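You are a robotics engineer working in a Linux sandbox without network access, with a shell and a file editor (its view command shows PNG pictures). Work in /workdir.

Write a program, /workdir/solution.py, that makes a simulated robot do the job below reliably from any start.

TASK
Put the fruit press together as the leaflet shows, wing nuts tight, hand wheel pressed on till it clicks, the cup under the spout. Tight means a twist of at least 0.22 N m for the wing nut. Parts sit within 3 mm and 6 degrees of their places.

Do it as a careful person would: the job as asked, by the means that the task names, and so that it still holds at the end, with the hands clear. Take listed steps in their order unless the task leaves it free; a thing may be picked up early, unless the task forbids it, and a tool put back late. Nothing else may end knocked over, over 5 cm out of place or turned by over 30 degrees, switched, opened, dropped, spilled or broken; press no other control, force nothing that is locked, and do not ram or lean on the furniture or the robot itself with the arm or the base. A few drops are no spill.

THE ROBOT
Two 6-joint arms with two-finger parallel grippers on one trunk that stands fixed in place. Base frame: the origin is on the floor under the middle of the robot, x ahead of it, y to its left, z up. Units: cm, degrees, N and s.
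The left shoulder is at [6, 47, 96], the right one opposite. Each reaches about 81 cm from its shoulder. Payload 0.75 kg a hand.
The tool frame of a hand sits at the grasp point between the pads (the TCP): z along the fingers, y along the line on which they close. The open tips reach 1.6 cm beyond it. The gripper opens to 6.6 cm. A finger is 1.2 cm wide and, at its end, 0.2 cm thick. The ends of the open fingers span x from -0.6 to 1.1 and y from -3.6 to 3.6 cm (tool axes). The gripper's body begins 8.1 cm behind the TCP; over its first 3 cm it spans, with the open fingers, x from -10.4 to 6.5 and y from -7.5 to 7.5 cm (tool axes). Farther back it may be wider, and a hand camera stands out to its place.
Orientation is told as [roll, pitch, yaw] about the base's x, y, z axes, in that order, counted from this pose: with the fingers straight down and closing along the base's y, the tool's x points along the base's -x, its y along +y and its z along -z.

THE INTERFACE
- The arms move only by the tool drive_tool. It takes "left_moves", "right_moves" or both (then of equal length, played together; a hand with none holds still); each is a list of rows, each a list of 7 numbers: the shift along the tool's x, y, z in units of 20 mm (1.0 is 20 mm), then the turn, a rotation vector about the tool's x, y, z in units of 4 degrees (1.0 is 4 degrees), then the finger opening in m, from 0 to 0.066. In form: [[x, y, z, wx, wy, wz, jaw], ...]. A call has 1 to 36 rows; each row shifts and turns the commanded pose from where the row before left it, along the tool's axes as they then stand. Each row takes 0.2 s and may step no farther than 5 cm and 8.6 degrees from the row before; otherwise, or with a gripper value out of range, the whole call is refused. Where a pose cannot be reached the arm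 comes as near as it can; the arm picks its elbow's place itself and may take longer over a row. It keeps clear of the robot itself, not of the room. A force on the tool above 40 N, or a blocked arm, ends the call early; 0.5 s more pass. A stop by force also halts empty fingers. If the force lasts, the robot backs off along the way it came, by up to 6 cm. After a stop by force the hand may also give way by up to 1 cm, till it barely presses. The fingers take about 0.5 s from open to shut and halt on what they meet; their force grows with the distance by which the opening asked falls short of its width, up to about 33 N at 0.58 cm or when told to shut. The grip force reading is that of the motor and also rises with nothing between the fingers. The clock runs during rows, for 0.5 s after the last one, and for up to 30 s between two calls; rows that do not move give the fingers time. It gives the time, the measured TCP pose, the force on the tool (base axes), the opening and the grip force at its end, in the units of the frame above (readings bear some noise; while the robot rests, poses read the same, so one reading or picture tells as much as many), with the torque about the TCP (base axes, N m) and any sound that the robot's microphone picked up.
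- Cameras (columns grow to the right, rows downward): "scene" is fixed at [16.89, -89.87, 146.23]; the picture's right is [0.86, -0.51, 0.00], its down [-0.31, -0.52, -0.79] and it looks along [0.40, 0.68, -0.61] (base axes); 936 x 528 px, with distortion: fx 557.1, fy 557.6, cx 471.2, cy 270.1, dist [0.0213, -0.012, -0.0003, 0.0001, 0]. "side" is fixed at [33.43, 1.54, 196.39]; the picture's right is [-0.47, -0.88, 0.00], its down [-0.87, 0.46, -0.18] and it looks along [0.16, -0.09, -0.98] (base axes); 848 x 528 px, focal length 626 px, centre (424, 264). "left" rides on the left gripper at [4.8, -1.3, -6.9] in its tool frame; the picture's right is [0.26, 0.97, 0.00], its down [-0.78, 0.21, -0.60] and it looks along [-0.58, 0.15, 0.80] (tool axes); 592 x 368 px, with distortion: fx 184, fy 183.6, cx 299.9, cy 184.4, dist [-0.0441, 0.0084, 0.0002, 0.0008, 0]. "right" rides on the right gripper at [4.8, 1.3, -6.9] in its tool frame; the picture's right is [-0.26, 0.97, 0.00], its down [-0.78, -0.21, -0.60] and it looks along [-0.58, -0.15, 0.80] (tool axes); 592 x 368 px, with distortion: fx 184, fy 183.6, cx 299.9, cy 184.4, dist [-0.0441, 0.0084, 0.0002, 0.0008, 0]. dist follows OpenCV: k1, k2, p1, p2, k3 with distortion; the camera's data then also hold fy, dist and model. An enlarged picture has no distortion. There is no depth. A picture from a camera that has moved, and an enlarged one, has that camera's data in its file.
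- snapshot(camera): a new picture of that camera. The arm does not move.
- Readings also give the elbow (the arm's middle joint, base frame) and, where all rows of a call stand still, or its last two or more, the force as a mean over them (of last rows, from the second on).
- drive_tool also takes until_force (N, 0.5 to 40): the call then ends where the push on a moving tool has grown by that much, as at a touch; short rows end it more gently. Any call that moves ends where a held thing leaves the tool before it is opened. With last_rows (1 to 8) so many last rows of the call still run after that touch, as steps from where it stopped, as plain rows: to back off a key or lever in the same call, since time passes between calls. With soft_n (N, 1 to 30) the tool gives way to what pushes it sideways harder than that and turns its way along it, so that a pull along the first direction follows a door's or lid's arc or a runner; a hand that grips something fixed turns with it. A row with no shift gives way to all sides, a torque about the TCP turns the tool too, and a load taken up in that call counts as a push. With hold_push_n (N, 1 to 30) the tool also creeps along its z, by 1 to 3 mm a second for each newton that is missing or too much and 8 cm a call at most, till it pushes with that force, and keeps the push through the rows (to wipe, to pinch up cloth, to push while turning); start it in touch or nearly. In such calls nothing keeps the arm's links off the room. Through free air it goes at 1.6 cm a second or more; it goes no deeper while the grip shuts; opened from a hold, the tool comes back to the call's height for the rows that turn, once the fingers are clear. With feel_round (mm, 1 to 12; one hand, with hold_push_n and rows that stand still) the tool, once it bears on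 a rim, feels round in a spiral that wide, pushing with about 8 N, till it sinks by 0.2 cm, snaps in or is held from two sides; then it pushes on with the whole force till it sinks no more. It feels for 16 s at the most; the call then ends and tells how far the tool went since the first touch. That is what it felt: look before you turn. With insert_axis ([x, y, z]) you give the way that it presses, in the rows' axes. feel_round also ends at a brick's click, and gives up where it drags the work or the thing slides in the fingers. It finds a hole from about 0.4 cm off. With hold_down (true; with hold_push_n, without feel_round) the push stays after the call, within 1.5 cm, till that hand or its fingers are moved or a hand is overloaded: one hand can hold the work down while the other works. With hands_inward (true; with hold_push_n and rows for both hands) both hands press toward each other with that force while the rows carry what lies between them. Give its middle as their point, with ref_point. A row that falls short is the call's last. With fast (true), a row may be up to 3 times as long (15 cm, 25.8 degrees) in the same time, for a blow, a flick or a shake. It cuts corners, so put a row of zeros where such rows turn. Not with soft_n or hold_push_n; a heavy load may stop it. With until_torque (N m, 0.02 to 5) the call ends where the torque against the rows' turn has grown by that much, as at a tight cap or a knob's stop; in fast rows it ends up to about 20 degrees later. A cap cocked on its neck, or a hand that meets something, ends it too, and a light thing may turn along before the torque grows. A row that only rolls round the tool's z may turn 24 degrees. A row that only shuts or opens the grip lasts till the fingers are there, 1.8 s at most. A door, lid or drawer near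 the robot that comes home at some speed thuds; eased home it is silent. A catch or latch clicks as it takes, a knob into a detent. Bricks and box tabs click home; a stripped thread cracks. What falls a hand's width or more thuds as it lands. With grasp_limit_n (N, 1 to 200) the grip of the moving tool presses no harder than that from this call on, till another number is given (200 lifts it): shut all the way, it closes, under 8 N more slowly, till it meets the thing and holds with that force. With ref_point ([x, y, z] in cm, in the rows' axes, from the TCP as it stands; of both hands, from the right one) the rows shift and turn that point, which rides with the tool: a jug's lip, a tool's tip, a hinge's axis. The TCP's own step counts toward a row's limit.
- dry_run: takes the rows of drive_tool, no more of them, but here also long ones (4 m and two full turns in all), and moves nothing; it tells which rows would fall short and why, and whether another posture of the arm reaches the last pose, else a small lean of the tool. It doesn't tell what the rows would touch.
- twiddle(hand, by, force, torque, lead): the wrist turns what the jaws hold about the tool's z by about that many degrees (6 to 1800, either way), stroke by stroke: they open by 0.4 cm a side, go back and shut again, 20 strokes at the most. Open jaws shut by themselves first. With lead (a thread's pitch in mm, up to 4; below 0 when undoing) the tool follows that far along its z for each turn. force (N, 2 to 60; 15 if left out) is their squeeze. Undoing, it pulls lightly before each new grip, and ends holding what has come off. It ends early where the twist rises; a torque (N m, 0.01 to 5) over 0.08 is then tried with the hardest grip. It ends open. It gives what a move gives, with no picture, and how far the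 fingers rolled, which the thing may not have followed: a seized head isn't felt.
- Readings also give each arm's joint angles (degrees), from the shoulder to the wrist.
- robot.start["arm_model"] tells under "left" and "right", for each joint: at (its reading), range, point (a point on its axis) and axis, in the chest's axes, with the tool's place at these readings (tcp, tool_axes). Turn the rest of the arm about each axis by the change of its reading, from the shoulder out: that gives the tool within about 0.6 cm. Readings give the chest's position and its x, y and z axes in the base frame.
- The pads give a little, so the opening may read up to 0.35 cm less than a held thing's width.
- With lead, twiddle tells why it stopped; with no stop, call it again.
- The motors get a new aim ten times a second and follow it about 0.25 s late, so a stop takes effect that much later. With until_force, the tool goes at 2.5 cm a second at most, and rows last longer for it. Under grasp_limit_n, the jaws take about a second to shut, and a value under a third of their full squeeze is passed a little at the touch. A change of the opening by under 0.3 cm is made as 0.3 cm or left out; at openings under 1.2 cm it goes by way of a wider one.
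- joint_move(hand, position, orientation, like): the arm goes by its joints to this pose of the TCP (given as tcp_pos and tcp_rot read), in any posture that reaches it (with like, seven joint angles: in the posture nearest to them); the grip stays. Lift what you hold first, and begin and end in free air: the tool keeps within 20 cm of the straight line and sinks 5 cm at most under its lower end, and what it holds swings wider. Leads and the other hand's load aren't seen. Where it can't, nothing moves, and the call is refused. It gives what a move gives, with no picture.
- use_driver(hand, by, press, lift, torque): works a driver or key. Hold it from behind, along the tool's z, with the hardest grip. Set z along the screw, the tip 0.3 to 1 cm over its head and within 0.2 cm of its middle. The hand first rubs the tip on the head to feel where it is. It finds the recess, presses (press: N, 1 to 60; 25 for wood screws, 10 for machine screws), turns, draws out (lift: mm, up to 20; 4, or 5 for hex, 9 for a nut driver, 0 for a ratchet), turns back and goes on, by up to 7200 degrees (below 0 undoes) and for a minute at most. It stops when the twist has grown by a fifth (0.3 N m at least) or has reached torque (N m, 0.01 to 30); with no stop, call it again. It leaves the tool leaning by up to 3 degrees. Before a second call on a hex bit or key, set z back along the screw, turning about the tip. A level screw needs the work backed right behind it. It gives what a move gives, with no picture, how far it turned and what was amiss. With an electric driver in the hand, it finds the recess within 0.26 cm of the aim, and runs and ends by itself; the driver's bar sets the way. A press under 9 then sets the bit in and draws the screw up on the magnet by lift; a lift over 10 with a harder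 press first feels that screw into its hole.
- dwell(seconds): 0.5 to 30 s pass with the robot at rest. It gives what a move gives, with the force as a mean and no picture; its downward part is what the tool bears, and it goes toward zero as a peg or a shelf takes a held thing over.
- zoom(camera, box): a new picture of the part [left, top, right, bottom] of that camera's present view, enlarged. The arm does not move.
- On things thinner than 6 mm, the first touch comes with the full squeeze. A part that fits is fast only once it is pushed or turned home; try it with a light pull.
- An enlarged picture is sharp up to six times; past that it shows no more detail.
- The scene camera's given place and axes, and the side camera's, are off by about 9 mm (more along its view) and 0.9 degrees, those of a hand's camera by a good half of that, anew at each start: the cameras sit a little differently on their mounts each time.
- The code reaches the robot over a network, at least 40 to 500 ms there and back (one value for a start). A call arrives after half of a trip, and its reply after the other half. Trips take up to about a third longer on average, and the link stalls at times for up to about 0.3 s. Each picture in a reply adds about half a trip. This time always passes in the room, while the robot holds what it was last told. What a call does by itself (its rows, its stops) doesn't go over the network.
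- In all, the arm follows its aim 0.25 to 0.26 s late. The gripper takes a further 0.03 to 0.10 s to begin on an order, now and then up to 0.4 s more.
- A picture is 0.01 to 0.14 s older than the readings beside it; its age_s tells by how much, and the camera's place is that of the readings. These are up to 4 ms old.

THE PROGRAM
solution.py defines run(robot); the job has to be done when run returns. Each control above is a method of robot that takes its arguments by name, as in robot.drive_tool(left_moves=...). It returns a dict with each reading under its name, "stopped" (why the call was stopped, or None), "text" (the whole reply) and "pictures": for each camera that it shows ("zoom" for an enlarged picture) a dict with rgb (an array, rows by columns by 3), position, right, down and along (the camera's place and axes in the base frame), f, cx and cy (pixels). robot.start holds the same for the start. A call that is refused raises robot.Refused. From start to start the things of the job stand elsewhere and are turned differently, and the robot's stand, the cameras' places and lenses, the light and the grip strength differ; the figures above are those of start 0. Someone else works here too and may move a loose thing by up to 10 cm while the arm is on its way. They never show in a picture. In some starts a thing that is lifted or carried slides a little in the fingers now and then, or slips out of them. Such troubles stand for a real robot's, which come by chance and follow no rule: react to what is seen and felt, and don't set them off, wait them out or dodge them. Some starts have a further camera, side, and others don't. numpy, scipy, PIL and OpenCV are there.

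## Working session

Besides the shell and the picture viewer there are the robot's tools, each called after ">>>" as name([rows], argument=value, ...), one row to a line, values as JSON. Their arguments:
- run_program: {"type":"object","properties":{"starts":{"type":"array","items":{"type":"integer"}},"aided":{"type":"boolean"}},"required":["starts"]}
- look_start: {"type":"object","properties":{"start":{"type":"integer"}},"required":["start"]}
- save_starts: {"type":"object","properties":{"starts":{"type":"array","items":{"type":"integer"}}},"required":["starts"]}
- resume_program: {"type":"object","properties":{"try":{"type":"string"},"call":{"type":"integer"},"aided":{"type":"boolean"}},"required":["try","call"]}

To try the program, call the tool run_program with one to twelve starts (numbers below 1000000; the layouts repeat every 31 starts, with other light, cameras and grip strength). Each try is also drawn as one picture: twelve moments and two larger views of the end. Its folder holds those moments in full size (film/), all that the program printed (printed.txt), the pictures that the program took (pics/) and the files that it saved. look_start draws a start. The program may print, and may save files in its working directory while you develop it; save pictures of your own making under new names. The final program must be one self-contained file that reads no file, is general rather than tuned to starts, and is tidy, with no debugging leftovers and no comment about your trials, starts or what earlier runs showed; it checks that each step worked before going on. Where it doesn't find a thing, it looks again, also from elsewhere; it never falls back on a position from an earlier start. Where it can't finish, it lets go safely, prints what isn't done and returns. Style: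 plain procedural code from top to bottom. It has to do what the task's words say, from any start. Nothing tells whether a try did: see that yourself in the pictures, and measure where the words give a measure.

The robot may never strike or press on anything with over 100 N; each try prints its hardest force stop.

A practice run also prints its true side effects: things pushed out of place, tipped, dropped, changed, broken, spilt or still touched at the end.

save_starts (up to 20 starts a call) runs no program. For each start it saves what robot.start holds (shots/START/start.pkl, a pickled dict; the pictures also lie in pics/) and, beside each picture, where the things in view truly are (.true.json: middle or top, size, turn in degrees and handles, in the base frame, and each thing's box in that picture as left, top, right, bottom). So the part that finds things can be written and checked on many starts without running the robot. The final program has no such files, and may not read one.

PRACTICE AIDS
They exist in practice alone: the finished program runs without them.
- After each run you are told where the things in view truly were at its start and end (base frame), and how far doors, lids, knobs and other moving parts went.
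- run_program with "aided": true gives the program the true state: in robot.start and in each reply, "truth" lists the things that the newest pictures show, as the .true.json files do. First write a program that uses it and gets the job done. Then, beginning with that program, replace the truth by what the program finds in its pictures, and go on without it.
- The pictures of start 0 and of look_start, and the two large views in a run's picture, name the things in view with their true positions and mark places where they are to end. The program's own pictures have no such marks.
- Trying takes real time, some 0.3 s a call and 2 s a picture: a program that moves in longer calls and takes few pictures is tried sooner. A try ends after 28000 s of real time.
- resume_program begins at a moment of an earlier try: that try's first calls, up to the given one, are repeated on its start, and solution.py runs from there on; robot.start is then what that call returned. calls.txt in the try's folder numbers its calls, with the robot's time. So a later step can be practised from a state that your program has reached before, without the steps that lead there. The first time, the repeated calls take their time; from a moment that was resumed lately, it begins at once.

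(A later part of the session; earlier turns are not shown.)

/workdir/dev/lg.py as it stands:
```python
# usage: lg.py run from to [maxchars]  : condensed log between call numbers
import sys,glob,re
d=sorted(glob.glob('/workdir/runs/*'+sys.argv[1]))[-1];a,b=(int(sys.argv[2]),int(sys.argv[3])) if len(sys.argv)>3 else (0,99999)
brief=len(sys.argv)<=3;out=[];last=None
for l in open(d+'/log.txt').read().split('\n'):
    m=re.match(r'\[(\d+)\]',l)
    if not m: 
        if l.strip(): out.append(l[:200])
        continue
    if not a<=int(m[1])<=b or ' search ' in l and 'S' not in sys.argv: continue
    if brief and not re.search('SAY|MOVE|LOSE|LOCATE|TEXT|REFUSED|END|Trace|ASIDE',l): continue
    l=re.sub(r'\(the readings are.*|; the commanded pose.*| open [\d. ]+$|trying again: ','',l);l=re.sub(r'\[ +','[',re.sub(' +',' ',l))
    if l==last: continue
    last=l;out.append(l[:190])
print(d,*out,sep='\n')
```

>>> run_program(starts=[1020,1021,1022,1024,1025,1012,1014,1017,1019], aided=true)

```text
start 1020: the program ran to its end; ended at 627 s after 339 calls; force stops 0; side effects: none; picture: runs/065_start1020/film.png
truly, at the start (base frame, cm): oak stave middle [49.9, 38.3, 79.3], turned -90.0 degrees; oak stave middle [49.9, 33.1, 79.3], turned -90.0 degrees; oak stave middle [49.9, 27.9, 79.3], turned -90.0 degrees; oak stave middle [49.9, 22.7, 79.3], turned -90.0 degrees; oak stave middle [49.9, 17.5, 79.3], turned -90.0 degrees; oak stave middle [48.4, -20.8, 79.3], turned -101.0 degrees; oak stave middle [47.4, -25.9, 79.3], turned -101.0 degrees; oak stave middle [46.4, -31.0, 79.3], turned -101.0 degrees; oak stave middle [45.4, -36.1, 79.3], turned -101.0 degrees; oak stave middle [44.4, -41.2, 79.3], turned -101.0 degrees; post sleeve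 middle [34.5, 20.3, 77.0], turned -164.0 degrees; post sleeve middle [34.7, -30.7, 77.0], turned -52.0 degrees; strainer disc middle [39.1, 35.9, 75.5], turned -178.0 degrees; basket hoop middle [74.0, -27.5, 74.7], turned 169.0 degrees; press yoke middle [62.8, 26.2, 79.3], turned -100.0 degrees; enamel juice cup middle [41.1, 16.4, 75.9], turned -130.0 degrees
truly, at the end (base frame, cm): oak stave middle [49.7, 38.3, 79.3], turned -91.0 degrees; oak stave middle [49.6, 33.1, 79.3], turned -91.0 degrees; oak stave middle [49.5, 27.9, 79.3], turned -91.0 degrees; oak stave middle [49.4, 22.7, 79.3], turned -91.0 degrees; oak stave middle [49.3, 17.5, 79.3], turned -91.0 degrees; oak stave middle [47.7, -23.6, 79.3], turned -100.0 degrees; oak stave middle [47.1, -26.4, 79.3], turned -100.0 degrees; oak stave middle [46.2, -31.4, 79.3], turned -101.0 degrees; oak stave middle [45.2, -36.5, 79.3], turned -101.0 degrees; oak stave middle [44.2, -41.6, 79.3], turned -101.0 degrees; post sleeve middle [34.5, 20.3, 77.0], turned -164.0 degrees; post sleeve middle [34.7, -30.7, 77.0], turned -52.0 degrees; strainer disc middle [37.4, 44.0, 75.5], turned -159.0 degrees; basket hoop middle [74.0, -27.5, 74.7], turned 169.0 degrees; press yoke middle [62.8, 26.2, 79.3], turned -100.0 degrees; enamel juice cup middle [41.1, 16.4, 75.9], turned -130.0 degrees

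start 1021: the program ran to its end; ended at 568 s after 335 calls; force stops 0; side effects: none; picture: runs/065_start1021/film.png
truly, at the start (base frame, cm): oak stave middle [48.1, 29.9, 79.3], turned -92.0 degrees; oak stave middle [47.9, 24.7, 79.3], turned -92.0 degrees; oak stave middle [47.8, 19.5, 79.3], turned -92.0 degrees; oak stave middle [47.6, 14.3, 79.3], turned -92.0 degrees; oak stave middle [47.5, 9.1, 79.3], turned -92.0 degrees; oak stave middle [47.8, -32.0, 79.3], turned -86.0 degrees; oak stave middle [48.1, -37.2, 79.3], turned -86.0 degrees; oak stave middle [48.5, -42.4, 79.3], turned -86.0 degrees; oak stave middle [48.8, -47.6, 79.3], turned -86.0 degrees; oak stave middle [49.2, -52.8, 79.3], turned -86.0 degrees; post sleeve middle [56.4, 42.5, 77.0], turned -118.0 degrees; post sleeve middle [35.3, -44.0, 77.0], turned 74.0 degrees; strainer disc middle [34.9, 29.7, 75.5], turned -59.0 degrees; basket hoop middle [62.6, -37.1, 74.7], turned -88.0 degrees; press yoke middle [63.1, 10.3, 79.3], turned 86.0 degrees; enamel juice cup middle [40.0, -1.2, 75.9], turned -152.0 degrees
truly, at the end (base frame, cm): oak stave middle [48.1, 29.9, 79.3], turned -92.0 degrees; oak stave middle [47.9, 24.7, 79.3], turned -92.0 degrees; oak stave middle [47.8, 19.5, 79.3], turned -92.0 degrees; oak stave middle [47.6, 14.3, 79.3], turned -92.0 degrees; oak stave middle [47.5, 9.1, 79.3], turned -92.0 degrees; oak stave middle [49.5, -56.5, 76.4], turned -175.0 degrees; oak stave middle [47.6, -30.8, 76.2], turned 136.0 degrees; oak stave middle [48.1, -37.4, 78.0], turned -86.0 degrees; oak stave middle [48.4, -43.0, 78.3], turned -86.0 degrees; oak stave middle [48.9, -48.3, 78.3], turned -86.0 degrees; post sleeve middle [56.4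, 42.5, 77.0], turned -118.0 degrees; post sleeve middle [35.3, -44.0, 77.0], turned 74.0 degrees; strainer disc middle [34.9, 29.7, 75.5], turned -59.0 degrees; basket hoop middle [62.6, -37.1, 74.7], turned -88.0 degrees; press yoke middle [63.1, 10.3, 79.3], turned 86.0 degrees; enamel juice cup middle [40.0, -1.2, 75.9], turned -152.0 degrees

start 1022: the program ran to its end; ended at 337 s after 171 calls; force stops 0; side effects: none; picture: runs/065_start1022/film.png
truly, at the start (base frame, cm): oak stave middle [43.8, 38.8, 79.3], turned -87.0 degrees; oak stave middle [44.1, 33.6, 79.3], turned -87.0 degrees; oak stave middle [44.3, 28.5, 79.3], turned -87.0 degrees; oak stave middle [44.5, 23.3, 79.3], turned -87.0 degrees; oak stave middle [44.8, 18.1, 79.3], turned -87.0 degrees; oak stave middle [43.1, -22.7, 79.3], turned -91.0 degrees; oak stave middle [43.0, -27.9, 79.3], turned -91.0 degrees; oak stave middle [42.9, -33.1, 79.3], turned -91.0 degrees; oak stave middle [42.9, -38.3, 79.3], turned -91.0 degrees; oak stave middle [42.8, -43.5, 79.3], turned -91.0 degrees; post sleeve middle [38.3, -8.8, 77.0], turned 138.0 degrees; post sleeve middle [46.1, -15.1, 77.0], turned -146.0 degrees; strainer disc middle [32.8, 53.9, 75.5], turned 16.0 degrees; basket hoop middle [57.6, -33.0, 74.7], turned -74.0 degrees; press yoke middle [59.0, 37.4, 79.3], turned 73.0 degrees; enamel juice cup middle [31.0, 13.6, 75.9], turned 89.0 degrees
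truly, at the end (base frame, cm): oak stave middle [43.8, 38.8, 79.3], turned -87.0 degrees; oak stave middle [44.1, 33.6, 79.3], turned -87.0 degrees; oak stave middle [44.3, 28.5, 79.3], turned -87.0 degrees; oak stave middle [44.5, 23.3, 79.3], turned -87.0 degrees; oak stave middle [44.8, 18.1, 79.3], turned -87.0 degrees; oak stave middle [43.0, -22.7, 79.3], turned -91.0 degrees; oak stave middle [42.9, -27.9, 79.3], turned -91.0 degrees; oak stave middle [42.8, -33.1, 79.3], turned -91.0 degrees; oak stave middle [43.2, -38.2, 79.3], turned -91.0 degrees; oak stave middle [42.2, -41.2, 79.4], turned -94.0 degrees; post sleeve middle [38.3, -8.8, 77.0], turned 138.0 degrees; post sleeve middle [46.1, -15.1, 77.0], turned -146.0 degrees; strainer disc middle [32.8, 53.9, 75.5], turned 16.0 degrees; basket hoop middle [65.0, -41.1, 74.7], turned -52.0 degrees; press yoke middle [59.0, 37.4, 79.3], turned 73.0 degrees; enamel juice cup middle [32.4, 12.4, 75.9], turned 58.0 degrees

start 1024: the program ran to its end; ended at 92 s after 50 calls; force stops 0; side effects: none; picture: runs/065_start1024/film.png
truly, at the start (base frame, cm): oak stave middle [43.1, 43.2, 79.3], turned -76.0 degrees; oak stave middle [44.3, 38.1, 79.3], turned -76.0 degrees; oak stave middle [45.6, 33.1, 79.3], turned -76.0 degrees; oak stave middle [46.9, 28.0, 79.3], turned -76.0 degrees; oak stave middle [48.2, 23.0, 79.3], turned -76.0 degrees; oak stave middle [41.4, -9.6, 79.3], turned -79.0 degrees; oak stave middle [42.4, -14.7, 79.3], turned -79.0 degrees; oak stave middle [43.4, -19.8, 79.3], turned -79.0 degrees; oak stave middle [44.5, -24.9, 79.3], turned -79.0 degrees; oak stave middle [45.5, -30.0, 79.3], turned -79.0 degrees; post sleeve middle [48.2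, 56.9, 77.0], turned -134.0 degrees; post sleeve middle [32.5, -12.1, 77.0], turned 155.0 degrees; strainer disc middle [31.1, 49.4, 75.5], turned 48.0 degrees; basket hoop middle [59.4, -25.7, 74.7], turned -177.0 degrees; press yoke middle [72.6, 33.0, 79.3], turned 177.0 degrees; enamel juice cup middle [29.5, 18.2, 75.9], turned 142.0 degrees
truly, at the end (base frame, cm): oak stave middle [43.1, 43.2, 79.3], turned -76.0 degrees; oak stave middle [44.3, 38.1, 79.3], turned -76.0 degrees; oak stave middle [45.6, 33.1, 79.3], turned -76.0 degrees; oak stave middle [46.9, 28.0, 79.3], turned -76.0 degrees; oak stave middle [48.2, 23.0, 79.3], turned -76.0 degrees; oak stave middle [41.4, -9.6, 79.3], turned -79.0 degrees; oak stave middle [42.4, -14.7, 79.3], turned -79.0 degrees; oak stave middle [43.4, -19.8, 79.3], turned -79.0 degrees; oak stave middle [44.5, -24.9, 79.3], turned -79.0 degrees; oak stave middle [45.5, -30.0, 79.3], turned -79.0 degrees; post sleeve middle [48.2, 56.9, 77.0], turned -134.0 degrees; post sleeve middle [32.5, -12.1, 77.0], turned 155.0 degrees; strainer disc middle [31.1, 49.4, 75.5], turned 48.0 degrees; basket hoop middle [59.4, -25.7, 74.7], turned -177.0 degrees; press yoke middle [72.6, 33.0, 79.3], turned 177.0 degrees; enamel juice cup middle [29.5, 18.2, 75.9], turned 142.0 degrees
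Traceback (most recent call last):
  File "/workdir/dev/harness.py", line 72, in guarded
    try: f(Proxy(robot))
         ~^^^^^^^^^^^^^^
  File "/workdir/dev/full.py", line 102, in main
    if 'hook' in cfg: cfg['hook']()
                      ~~~~~~~~~~~^^
  File "<string>", line 3, in hook
  File "<string>", line 55, in scenario
  File "<string>", line 46, in <lambda>
  File "<string>", line 12, in flip
  File "/workdir/dev/src/k_handle.py", line 283, in carry
    park(other_arm(move.arm))
                   ^^^^^^^^
AttributeError: 'Record' object has no attribute 'arm'

start 1025: the program ran to its end; ended at 231 s after 128 calls; force stops 0; side effects: none; picture: runs/065_start1025/film.png
truly, at the start (base frame, cm): oak stave middle [50.1, 33.7, 79.3], turned -83.0 degrees; oak stave middle [50.7, 28.5, 79.3], turned -83.0 degrees; oak stave middle [51.3, 23.3, 79.3], turned -83.0 degrees; oak stave middle [52.0, 18.2, 79.3], turned -83.0 degrees; oak stave middle [52.6, 13.0, 79.3], turned -83.0 degrees; oak stave middle [48.9, -25.5, 79.3], turned -89.0 degrees; oak stave middle [49.0, -30.7, 79.3], turned -89.0 degrees; oak stave middle [49.1, -35.9, 79.3], turned -89.0 degrees; oak stave middle [49.3, -41.1, 79.3], turned -89.0 degrees; oak stave middle [49.4, -46.3, 79.3], turned -89.0 degrees; post sleeve middle [38.7, 45.4, 77.0], turned 68.0 degrees; post sleeve middle [40.4, 5.4, 77.0], turned 144.0 degrees; strainer disc middle [38.4, 31.7, 75.5], turned -18.0 degrees; basket hoop middle [64.3, -43.5, 74.7], turned -99.0 degrees; press yoke middle [64.7, 24.3, 79.3], turned 83.0 degrees; enamel juice cup middle [47.0, 4.3, 75.9], turned 164.0 degrees
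truly, at the end (base frame, cm): oak stave middle [50.1, 33.7, 79.3], turned -83.0 degrees; oak stave middle [50.7, 28.5, 79.3], turned -83.0 degrees; oak stave middle [51.3, 23.3, 79.3], turned -83.0 degrees; oak stave middle [52.0, 18.2, 79.3], turned -83.0 degrees; oak stave middle [52.6, 13.0, 79.3], turned -83.0 degrees; oak stave middle [48.9, -25.5, 79.3], turned -89.0 degrees; oak stave middle [49.0, -30.7, 79.3], turned -89.0 degrees; oak stave middle [49.1, -35.9, 79.3], turned -89.0 degrees; oak stave middle [49.3, -41.1, 79.3], turned -89.0 degrees; oak stave middle [49.4, -46.3, 79.3], turned -89.0 degrees; post sleeve middle [38.7, 45.4, 77.0], turned 68.0 degrees; post sleeve middle [40.4, 5.4, 77.0], turned 144.0 degrees; strainer disc middle [37.0, 16.0, 75.5], turned -38.0 degrees; basket hoop middle [64.3, -43.5, 74.7], turned -99.0 degrees; press yoke middle [64.7, 24.3, 79.3], turned 83.0 degrees; enamel juice cup middle [47.0, 4.3, 75.9], turned 164.0 degrees

start 1012: the program ran to its end; ended at 149 s after 80 calls; force stops 0; side effects: fp hoop is still touched; fp rest1 is still touched; picture: runs/065_start1012/film.png
truly, at the start (base frame, cm): oak stave middle [47.7, 34.1, 79.3], turned -92.0 degrees; oak stave middle [47.5, 28.9, 79.3], turned -92.0 degrees; oak stave middle [47.3, 23.7, 79.3], turned -92.0 degrees; oak stave middle [47.2, 18.5, 79.3], turned -92.0 degrees; oak stave middle [47.0, 13.3, 79.3], turned -92.0 degrees; oak stave middle [45.5, -28.4, 79.3], turned -93.0 degrees; oak stave middle [45.2, -33.6, 79.3], turned -93.0 degrees; oak stave middle [44.9, -38.8, 79.3], turned -93.0 degrees; oak stave middle [44.7, -44.0, 79.3], turned -93.0 degrees; oak stave middle [44.4, -49.1, 79.3],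 turned -93.0 degrees; post sleeve middle [44.6, -1.5, 77.0], turned -97.0 degrees; post sleeve middle [54.5, -23.0, 77.0], turned 30.0 degrees; strainer disc middle [33.4, 29.4, 75.5], turned 124.0 degrees; basket hoop middle [71.2, -37.7, 74.7], turned 133.0 degrees; press yoke middle [59.7, 9.4, 79.3], turned 94.0 degrees; enamel juice cup middle [32.2, -0.7, 75.9], turned -2.0 degrees
truly, at the end (base frame, cm): oak stave middle [47.7, 34.1, 79.3], turned -92.0 degrees; oak stave middle [47.5, 28.9, 79.3], turned -92.0 degrees; oak stave middle [47.3, 23.7, 79.3], turned -92.0 degrees; oak stave middle [47.2, 18.5, 79.3], turned -92.0 degrees; oak stave middle [47.0, 13.3, 79.3], turned -92.0 degrees; oak stave middle [45.2, -28.8, 79.3], turned -96.0 degrees; oak stave middle [44.7, -34.0, 79.3], turned -96.0 degrees; oak stave middle [44.2, -39.1, 79.3], turned -96.0 degrees; oak stave middle [43.7, -44.3, 79.3], turned -96.0 degrees; oak stave middle [43.2, -49.5, 79.3], turned -96.0 degrees; post sleeve middle [44.6, -1.5, 77.0], turned -97.0 degrees; post sleeve middle [54.5, -23.0, 77.0], turned 30.0 degrees; strainer disc middle [33.4, 29.4, 75.5], turned 124.0 degrees; basket hoop middle [55.8, -48.0, 78.7], turned -58.0 degrees; press yoke middle [59.7, 9.4, 79.3], turned 94.0 degrees; enamel juice cup middle [32.2, -0.7, 75.9], turned -2.0 degrees

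start 1014: the program ran to its end; ended at 99 s after 49 calls; force stops 0; side effects: none; picture: runs/065_start1014/film.png
truly, at the start (base frame, cm): oak stave middle [45.2, 40.3, 79.3], turned -87.0 degrees; oak stave middle [45.5, 35.1, 79.3], turned -87.0 degrees; oak stave middle [45.8, 29.9, 79.3], turned -87.0 degrees; oak stave middle [46.0, 24.8, 79.3], turned -87.0 degrees; oak stave middle [46.3, 19.6, 79.3], turned -87.0 degrees; oak stave middle [46.0, -19.6, 79.3], turned -90.0 degrees; oak stave middle [46.0, -24.8, 79.3], turned -90.0 degrees; oak stave middle [46.0, -30.0, 79.3], turned -90.0 degrees; oak stave middle [46.0, -35.2, 79.3], turned -90.0 degrees; oak stave middle [46.0, -40.4, 79.3], turned -90.0 degrees; post sleeve middle [53.5, 21.0, 77.0], turned 60.0 degrees; post sleeve middle [62.7, -10.6, 77.0], turned 109.0 degrees; strainer disc middle [30.2, 50.6, 75.5], turned 35.0 degrees; basket hoop middle [59.5, -25.9, 74.7], turned 9.0 degrees; press yoke middle [58.0, 41.9, 79.3], turned 101.0 degrees; enamel juice cup middle [35.5, 12.4, 75.9], turned -19.0 degrees
truly, at the end (base frame, cm): oak stave middle [45.2, 40.3, 79.3], turned -87.0 degrees; oak stave middle [45.5, 35.1, 79.3], turned -87.0 degrees; oak stave middle [45.8, 29.9, 79.3], turned -87.0 degrees; oak stave middle [46.0, 24.8, 79.3], turned -87.0 degrees; oak stave middle [46.3, 19.6, 79.3], turned -87.0 degrees; oak stave middle [46.0, -19.6, 79.3], turned -90.0 degrees; oak stave middle [46.0, -24.8, 79.3], turned -90.0 degrees; oak stave middle [46.0, -30.0, 79.3], turned -90.0 degrees; oak stave middle [46.0, -35.2, 79.3], turned -90.0 degrees; oak stave middle [46.0, -40.4, 79.3], turned -90.0 degrees; post sleeve middle [53.5,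 21.0, 77.0], turned 60.0 degrees; post sleeve middle [62.7, -10.6, 77.0], turned 109.0 degrees; strainer disc middle [30.2, 50.6, 75.5], turned 35.0 degrees; basket hoop middle [59.5, -25.9, 74.7], turned 9.0 degrees; press yoke middle [58.0, 41.9, 79.3], turned 101.0 degrees; enamel juice cup middle [35.5, 12.4, 75.9], turned -19.0 degrees
Traceback (most recent call last):
  File "/workdir/dev/harness.py", line 72, in guarded
    try: f(Proxy(robot))
         ~^^^^^^^^^^^^^^
  File "/workdir/dev/full.py", line 102, in main
    if 'hook' in cfg: cfg['hook']()
                      ~~~~~~~~~~~^^
  File "<string>", line 3, in hook
  File "<string>", line 55, in scenario
  File "<string>", line 46, in <lambda>
  File "<string>", line 12, in flip
  File "/workdir/dev/src/k_handle.py", line 283, in carry
    park(other_arm(move.arm))
                   ^^^^^^^^
AttributeError: 'Record' object has no attribute 'arm'

start 1017: the program ran to its end; ended at 102 s after 52 calls; force stops 0; side effects: none; picture: runs/065_start1017/film.png
truly, at the start (base frame, cm): oak stave middle [41.2, 31.4, 79.3], turned -88.0 degrees; oak stave middle [41.3, 26.2, 79.3], turned -88.0 degrees; oak stave middle [41.5, 21.1, 79.3], turned -88.0 degrees; oak stave middle [41.7, 15.9, 79.3], turned -88.0 degrees; oak stave middle [41.8, 10.7, 79.3], turned -88.0 degrees; oak stave middle [49.4, -27.3, 79.3], turned -92.0 degrees; oak stave middle [49.3, -32.5, 79.3], turned -92.0 degrees; oak stave middle [49.1, -37.7, 79.3], turned -92.0 degrees; oak stave middle [49.0, -42.9, 79.3], turned -92.0 degrees; oak stave middle [48.8, -48.1, 79.3], turned -92.0 degrees; post sleeve middle [39.0, -15.5, 77.0], turned 102.0 degrees; post sleeve middle [42.1, -24.3, 77.0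], turned -77.0 degrees; strainer disc middle [53.6, 35.0, 75.5], turned -78.0 degrees; basket hoop middle [63.9, -32.3, 74.7], turned -173.0 degrees; press yoke middle [63.0, 5.1, 79.3], turned -90.0 degrees; enamel juice cup middle [52.7, 7.1, 75.9], turned -102.0 degrees
truly, at the end (base frame, cm): oak stave middle [41.2, 31.4, 79.3], turned -88.0 degrees; oak stave middle [41.3, 26.2, 79.3], turned -88.0 degrees; oak stave middle [41.5, 21.1, 79.3], turned -88.0 degrees; oak stave middle [41.7, 15.9, 79.3], turned -88.0 degrees; oak stave middle [41.8, 10.7, 79.3], turned -88.0 degrees; oak stave middle [49.4, -27.3, 79.3], turned -92.0 degrees; oak stave middle [49.3, -32.5, 79.3], turned -92.0 degrees; oak stave middle [49.1, -37.7, 79.3], turned -92.0 degrees; oak stave middle [49.0, -42.9, 79.3], turned -92.0 degrees; oak stave middle [48.8, -48.1, 79.3], turned -92.0 degrees; post sleeve middle [39.0, -15.5, 77.0], turned 102.0 degrees; post sleeve middle [42.1, -24.3, 77.0], turned -77.0 degrees; strainer disc middle [53.6, 35.0, 75.5], turned -78.0 degrees; basket hoop middle [63.9, -32.3, 74.7], turned -173.0 degrees; press yoke middle [63.0, 5.1, 79.3], turned -90.0 degrees; enamel juice cup middle [52.7, 7.1, 75.9], turned -102.0 degrees
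Traceback (most recent call last):
  File "/workdir/dev/harness.py", line 72, in guarded
    try: f(Proxy(robot))
         ~^^^^^^^^^^^^^^
  File "/workdir/dev/full.py", line 102, in main
    if 'hook' in cfg: cfg['hook']()
                      ~~~~~~~~~~~^^
  File "<string>", line 3, in hook
  File "<string>", line 55, in scenario
  File "<string>", line 46, in <lambda>
  File "<string>", line 12, in flip
  File "/workdir/dev/src/k_handle.py", line 283, in carry
    park(other_arm(move.arm))
                   ^^^^^^^^
AttributeError: 'Record' object has no attribute 'arm'

start 1019: the program ran to its end; ended at 97 s after 49 calls; force stops 0; side effects: none; picture: runs/065_start1019/film.png
truly, at the start (base frame, cm): oak stave middle [48.9, 32.7, 79.3], turned -78.0 degrees; oak stave middle [50.0, 27.6, 79.3], turned -78.0 degrees; oak stave middle [51.1, 22.5, 79.3], turned -78.0 degrees; oak stave middle [52.2, 17.4, 79.3], turned -78.0 degrees; oak stave middle [53.4, 12.4, 79.3], turned -78.0 degrees; oak stave middle [51.0, -29.6, 79.3], turned -90.0 degrees; oak stave middle [51.0, -34.8, 79.3], turned -90.0 degrees; oak stave middle [51.0, -40.0, 79.3], turned -90.0 degrees; oak stave middle [51.0, -45.2, 79.3], turned -90.0 degrees; oak stave middle [51.0, -50.4, 79.3], turned -90.0 degrees; post sleeve middle [40.1, 1.2, 77.0], turned -147.0 degrees; post sleeve middle [54.9, -58.2, 77.0], turned 118.0 degrees; strainer disc middle [37.6, 35.9, 75.5], turned -117.0 degrees; basket hoop middle [74.3, -39.1, 74.7], turned 103.0 degrees; press yoke middle [64.3, 7.3, 79.3], turned -86.0 degrees; enamel juice cup middle [32.2, -13.1, 75.9], turned 125.0 degrees
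truly, at the end (base frame, cm): oak stave middle [48.9, 32.7, 79.3], turned -78.0 degrees; oak stave middle [50.0, 27.6, 79.3], turned -78.0 degrees; oak stave middle [51.1, 22.5, 79.3], turned -78.0 degrees; oak stave middle [52.2, 17.4, 79.3], turned -78.0 degrees; oak stave middle [53.4, 12.4, 79.3], turned -78.0 degrees; oak stave middle [51.0, -29.6, 79.3], turned -90.0 degrees; oak stave middle [51.0, -34.8, 79.3], turned -90.0 degrees; oak stave middle [51.0, -40.0, 79.3], turned -90.0 degrees; oak stave middle [51.0, -45.2, 79.3], turned -90.0 degrees; oak stave middle [51.0, -50.4, 79.3], turned -90.0 degrees; post sleeve middle [40.1, 1.2, 77.0], turned -147.0 degrees; post sleeve middle [54.9, -58.2, 77.0], turned 118.0 degrees; strainer disc middle [37.6, 35.9, 75.5], turned -117.0 degrees; basket hoop middle [74.3, -39.1, 74.7], turned 103.0 degrees; press yoke middle [64.3, 7.3, 79.3], turned -86.0 degrees; enamel juice cup middle [32.2, -13.1, 75.9], turned 125.0 degrees
Traceback (most recent call last):
  File "/workdir/dev/harness.py", line 72, in guarded
    try: f(Proxy(robot))
         ~^^^^^^^^^^^^^^
  File "/workdir/dev/full.py", line 102, in main
    if 'hook' in cfg: cfg['hook']()
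                      ~~~~~~~~~~~^^
  File "<string>", line 3, in hook
  File "<string>", line 55, in scenario
  File "<string>", line 50, in <lambda>
  File "<string>", line 12, in flip
  File "/workdir/dev/src/k_handle.py", line 283, in carry
    park(other_arm(move.arm))
                   ^^^^^^^^
AttributeError: 'Record' object has no attribute 'arm'
```

```bash
cd /workdir/dev; for d in /workdir/runs/065_*; do python lg.py $(basename $d) | cut -c1-170; done
```

```text
/workdir/runs/065_start1012
[0] MOVE scenario 1
[43] MOVE flip hoop 25.79 124.0
[67] LOSE hoop [65.38 -43.53 80.61]
[80] LOCATE hoop True [56.56 -49.02 74.01]
[80] MOVE state hoop [56.57 -49.02 74.76] lean 0 truth[55.8 -48. 78.7] est[56.57 -49.02 74.76] err[0.33 -1.33 -3.93] tilt 140/0
[80] MOVE done
[80] END real 429 cpu 80
/workdir/runs/065_start1014
[0] MOVE scenario 0
[49] MOVE flip wheel inf False
[49] Traceback (most recent call last):
  File "/workdir/dev/harness.py", line 72, in guarded
    try: f(Proxy(robot))
         ~^^^^^^^^^^^^^^
  File "/workdir/dev/full.py", line 102, in main
    if 'hook' in cfg: cfg['hook']()
                      ~~~~~~~~~~~^^
  File "<string>", line 3, in hook
  File "<string>", line 55, in scenario
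  File "<string>", line 46, in <lambda>
  File "<string>", line 12, in flip
  File "/workdir/dev/src/k_handle.py", line 283, in carry
    park(other_arm(move.arm))
                   ^^^^^^^^
AttributeError: 'Record' object has no attribute 'arm'
[49] SAY Traceback (most recent call last):
  File "/workdir/dev/harness.py", line 72, in guarded
    try: f(Proxy(robot))
         ~^^^^^^^^^^^^^^
  File "/workdir/dev/full.py", line 102, in main
    if 'hook' in cfg: cfg['hook']()
                      ~~~~~~~~~~~^^
  File "<string>", line 3, in hook
  File "<string>", line 55, in scenario
  File "<string>", line 46, in <lambda>
  File "<string>", line 12, in flip
  File "/workdir/dev/src/k_handle.py", line 283, in carry
    park(other_arm(move.arm))
                   ^^^^^^^^
AttributeError: 'Record' object has no attribute 'arm'
[49] END real 363 cpu 78
/workdir/runs/065_start1017
[0] MOVE scenario 4
[52] MOVE flip yoke inf False
[52] Traceback (most recent call last):
  File "/workdir/dev/harness.py", line 72, in guarded
    try: f(Proxy(robot))
         ~^^^^^^^^^^^^^^
  File "/workdir/dev/full.py", line 102, in main
    if 'hook' in cfg: cfg['hook']()
                      ~~~~~~~~~~~^^
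  File "<string>", line 3, in hook
  File "<string>", line 55, in scenario
  File "<string>", line 46, in <lambda>
  File "<string>", line 12, in flip
  File "/workdir/dev/src/k_handle.py", line 283, in carry
    park(other_arm(move.arm))
                   ^^^^^^^^
AttributeError: 'Record' object has no attribute 'arm'
[52] SAY Traceback (most recent call last):
  File "/workdir/dev/harness.py", line 72, in guarded
    try: f(Proxy(robot))
         ~^^^^^^^^^^^^^^
  File "/workdir/dev/full.py", line 102, in main
    if 'hook' in cfg: cfg['hook']()
                      ~~~~~~~~~~~^^
  File "<string>", line 3, in hook
  File "<string>", line 55, in scenario
  File "<string>", line 46, in <lambda>
  File "<string>", line 12, in flip
  File "/workdir/dev/src/k_handle.py", line 283, in carry
    park(other_arm(move.arm))
                   ^^^^^^^^
AttributeError: 'Record' object has no attribute 'arm'
[52] END real 367 cpu 79
/workdir/runs/065_start1019
[0] MOVE scenario 8
[49] MOVE flip wheel inf False
[49] Traceback (most recent call last):
  File "/workdir/dev/harness.py", line 72, in guarded
    try: f(Proxy(robot))
         ~^^^^^^^^^^^^^^
  File "/workdir/dev/full.py", line 102, in main
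    if 'hook' in cfg: cfg['hook']()
                      ~~~~~~~~~~~^^
  File "<string>", line 3, in hook
  File "<string>", line 55, in scenario
  File "<string>", line 50, in <lambda>
  File "<string>", line 12, in flip
  File "/workdir/dev/src/k_handle.py", line 283, in carry
    park(other_arm(move.arm))
                   ^^^^^^^^
AttributeError: 'Record' object has no attribute 'arm'
[49] SAY Traceback (most recent call last):
  File "/workdir/dev/harness.py", line 72, in guarded
    try: f(Proxy(robot))
         ~^^^^^^^^^^^^^^
  File "/workdir/dev/full.py", line 102, in main
    if 'hook' in cfg: cfg['hook']()
                      ~~~~~~~~~~~^^
  File "<string>", line 3, in hook
  File "<string>", line 55, in scenario
  File "<string>", line 50, in <lambda>
  File "<string>", line 12, in flip
  File "/workdir/dev/src/k_handle.py", line 283, in carry
    park(other_arm(move.arm))
                   ^^^^^^^^
AttributeError: 'Record' object has no attribute 'arm'
[49] END real 350 cpu 79
/workdir/runs/065_start1020
[0] MOVE scenario 6
[49] MOVE drop wheel 0.22
[74] LOSE wheel [49.64 -15.86 77.02]
[162] PEER LOCATE wheel False [49.49 -16.76 76.77]
[162] LOCATE wheel False [49.49 -16.76 76.77]
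[162] SAY recover no wheel was found
[218] PEER LOCATE wheel False [49.34 -17.24 75.09]
[218] LOCATE wheel False [49.34 -17.24 75.09]
[218] SAY recover no wheel was found
[248] LOCATE wheel True [49.41 -17.15 75.11]
[248] MOVE state wheel [49.49 -16.77 76.26] lean 19 
[248] MOVE aside 5.97
[275] MOVE done 
[275] MOVE drop strainer 0.0
[299] LOSE strainer [55.78 22.94 75.99]
[311] LOCATE strainer True [55.75 22.61 74.92]
[311] MOVE state strainer [55.81 22.62 76.42] lean 2 truth[55.3 22.6 76.3] est[55.81 22.62 76.42] err[0.2 0.04 0.13] tilt 1/2
[311] MOVE aside 5.52
[339] MOVE done truth[37.4 44. 75.5] est[37.74 44.05 75.51]
[339] END real 907 cpu 167
/workdir/runs/065_start1021
[0] MOVE scenario 7
[79] PEER LOCATE nut False [49.79 -22.1 74.84]
[79] MOVE drop nut 4.72
[107] LOSE nut [46.31 -33.54 76.44]
[139] LOCATE nut True [34.03 18.12 74.84]
[146] LOCATE nut True [53.32 -17.34 76.22]
[146] MOVE state nut [53.32 -17.34 75.11] lean 180 
[146] MOVE aside inf
[146] MOVE drop stave 2.35
[172] LOSE stave [49.87 -52.51 77.7 ]
[183] LOSE stave [49.01 -37.35 74.79]
[188] LOSE stave [48.74 -42.58 74.81]
[194] LOSE stave [49.07 -47.77 74.81]
[206] LOCATE stave True [47.35 -46.68 83.87]
[216] LOCATE stave True [46.48 -32.16 80.33]
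[231] LOCATE stave True [48.96 -30.88 74.5 ]
[261] LOCATE stave True [49.43 -42.79 74.6 ]
[261] MOVE state stave [48.68 -47.05 79.59] lean 162 truth[48.9 -48.3 78.3] est[48.68 -47.05 79.59] err[-1.11 1.22 1.34] tilt 58/18
[261] MOVE aside 4.62
[266] SAY recover the stave has shifted
[281] LOSE stave [49.23 -44.12 74.79]
[288] LOCATE stave True [51.27 -49.71 74.5 ]
[288] MOVE state stave [49.03 -47.98 79.34] lean 174 truth[48.9 -48.3 78.3] est[49.03 -47.98 79.34] err[-0.61 0.25 1.1 ] tilt 58/6
[288] MOVE aside 4.68
[296] SAY recover the stave has shifted
[302] MOVE state stave [49.92 -47.59 79.27] lean 176 truth[48.9 -48.3 78.3] est[49.92 -47.59 79.27] err[0.39 0.65 1.02] tilt 58/4
[302] MOVE aside 4.72
[312] LOSE stave [48.14 -48.15 83.77]
[312] SAY recover the stave is not where it was
[331] LOCATE stave True [48.73 -44.55 82. ]
[331] MOVE state stave [49.39 -47.8 78.96] lean 133 truth[48.9 -48.3 78.3] est[49.39 -47.8 78.96] err[-0.17 0.39 0.7 ] tilt 58/47
[331] MOVE aside 4.87
[335] SAY recover the stave has shifted
[335] END real 937 cpu 241
/workdir/runs/065_start1022
[0] MOVE scenario 5
[47] MOVE drop hoop 2.34
[70] LOSE hoop [44.63 -50.11 77.23]
[85] LOCATE hoop True [43.54 -51.05 75.35]
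[85] MOVE state hoop [43.53 -51.22 76.08] lean 13 truth[43.7 -50.4 76.2] est[43.53 -51.22 76.08] err[0.08 -0.23 -0.11] tilt 13/13
[85] MOVE aside 8.89
[111] MOVE done truth[65. -41.1 74.7] est[64.8 -41.97 74.72]
[111] MOVE drop cup 0.89
[135] LOSE cup [49.37 18.97 75.59]
[144] LOCATE cup True [49.42 18.83 74.73]
[144] MOVE state cup [49.9 18.83 76.61] lean 14 truth[49.6 19.6 76.4] est[49.9 18.83 76.61] err[-0.11 -0.05 0.21] tilt 13/14
[144] MOVE aside 8.66
[171] MOVE done truth[32.4 12.4 75.9] est[32.69 11.9 75.93]
[171] END real 615 cpu 103
/workdir/runs/065_start1024
[0] MOVE scenario 3
[50] MOVE flip cup inf False
[50] Traceback (most recent call last):
  File "/workdir/dev/harness.py", line 72, in guarded
    try: f(Proxy(robot))
         ~^^^^^^^^^^^^^^
  File "/workdir/dev/full.py", line 102, in main
    if 'hook' in cfg: cfg['hook']()
                      ~~~~~~~~~~~^^
  File "<string>", line 3, in hook
  File "<string>", line 55, in scenario
  File "<string>", line 46, in <lambda>
  File "<string>", line 12, in flip
  File "/workdir/dev/src/k_handle.py", line 283, in carry
    park(other_arm(move.arm))
                   ^^^^^^^^
AttributeError: 'Record' object has no attribute 'arm'
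[50] SAY Traceback (most recent call last):
  File "/workdir/dev/harness.py", line 72, in guarded
    try: f(Proxy(robot))
         ~^^^^^^^^^^^^^^
  File "/workdir/dev/full.py", line 102, in main
    if 'hook' in cfg: cfg['hook']()
                      ~~~~~~~~~~~^^
  File "<string>", line 3, in hook
  File "<string>", line 55, in scenario
  File "<string>", line 46, in <lambda>
  File "<string>", line 12, in flip
  File "/workdir/dev/src/k_handle.py", line 283, in carry
    park(other_arm(move.arm))
                   ^^^^^^^^
AttributeError: 'Record' object has no attribute 'arm'
[50] END real 347 cpu 79
/workdir/runs/065_start1025
[0] MOVE scenario 2
[43] MOVE flip strainer 30.24 116.0
[68] LOSE strainer [38.88 14.97 79.05]
[77] LOCATE strainer True [40.01 14.11 76.87]
[77] MOVE state strainer [39.3 14.7 75.69] lean 142 truth[38.9 14.7 75.6] est[39.3 14.7 75.69] err[-0.11 0.13 0.11] tilt 145/38
[77] MOVE righting 3.59 ('90', 30)
[85] LOSE strainer [40.02 14.12 76.87]
[85] SAY recover the strainer is not where it was
[93] LOCATE strainer True [38.87 23.41 76.87]
[93] MOVE state strainer [39.36 24.19 75.69] lean 142 truth[38.8 23.8 75.6] est[39.36 24.19 75.69] err[0.07 0.54 0.11] tilt 145/38
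[93] MOVE righting 3.99 ('90', 30)
[120] LOSE strainer [37.35 15.63 76.5 ]
[121] TEXT drive_tool None left hand out of reach, approached as far as the arm can: row 12 (row 12: the arm would meet the robot's body; short by 0.5 cm and 0.0 degrees)
[121] SAY recover the arm met something on its way
[128] LOCATE strainer True [37.38 16. 74. ]
[128] MOVE state strainer [37.38 16. 75.5 ] lean 0 truth[37. 16. 75.5] est[37.38 16. 75.5 ] err[-0.12 0.14 0.03] tilt 0/0
[128] MOVE done
[128] END real 496 cpu 87
```

```bash
cd /workdir/dev; ls; cat cfg.py; wc -l src/*.py; cat ../solution.py | head
```

```text
__pycache__
b_patch.py
b_solids_old.py
bad.py
build.py
cam.py
cfg.py
cols.py
cover.py
dbg.py
exp1.py
exp10.py
exp11.py
exp12.py
exp13.py
exp14.py
exp15.py
exp16.py
exp17.py
exp18.py
exp2.py
exp3.py
exp4.py
exp5.py
exp6.py
exp7.py
exp8.py
exp9.py
exp_util.py
fitfing.py
full.py
harness.py
jq.py
kin.py
lay_a.pkl
lay_b.pkl
layouts.py
lg.py
load.py
log.txt
m2.pkl
m3.pkl
meas1.py
meas2.py
meas3.py
meas4.py
meas5.py
mock.py
modelfit.py
models0.py
mon.sh
p1.py
p10.py
p11.py
p12.py
p13.py
p14.py
p15.py
p16.py
p17.py
p18.py
p19.py
p2.py
p20.py
p21.py
p22.py
p3.py
p31.py
p32.py
p33.py
p34.py
p35.py
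p4.py
p5.py
p6.py
p7.py
p8.py
p9.py
patch.py
pk.py
pm.py
q.sh
rd.sh
rv.py
scen.py
sh.py
show.py
solution_058.py
solution_059.py
src
src_v1
src_v10
src_v11
src_v12
src_v13
src_v2
src_v3
src_v4
src_v5
src_v6
src_v7
src_v8
src_v9
st
st_jaw.py
st_load.py
t1.py
t_17.py
t_19.py
t_19b.py
t_19c.py
t_a.py
t_arm.py
t_f.py
t_far.py
t_feas.py
t_feas2.py
t_feas3.py
t_h.py
t_h2.py
t_l.py
t_mf.py
t_nut.py
t_nutfit.py
t_nuthold.py
t_nutplan.py
t_nutq.py
t_nutroll.py
t_opt.py
t_pick.py
t_plan.py
t_pock.py
t_r.py
t_search.py
t_sh.py
t_sh2.py
t_sh3.py
t_tilt.py
t_top.py
t_v.py
t_w.py
t_why.py
t_y.py
tri.py
vis0.py
why.py
def hook():
    G.update(truth_of=truth_of,err_of=err_of,Stop=Stop,PROXY=PROXY)
    exec(open('/workdir/dev/scen.py').read(),G);G['scenario']()
   105 src/a_math.py
   161 src/b_solids.py
    68 src/c_kinematics.py
   118 src/d_parts.py
   139 src/e_state.py
   181 src/f_vision.py
   106 src/g_search.py
   543 src/h_plan.py
   201 src/i_motion.py
   305 src/j_look.py
   352 src/k_handle.py
   169 src/l_fasten.py
   171 src/m_job.py
  2619 total
import sys;sys.path.insert(0,'/workdir/dev')
from full import run
```

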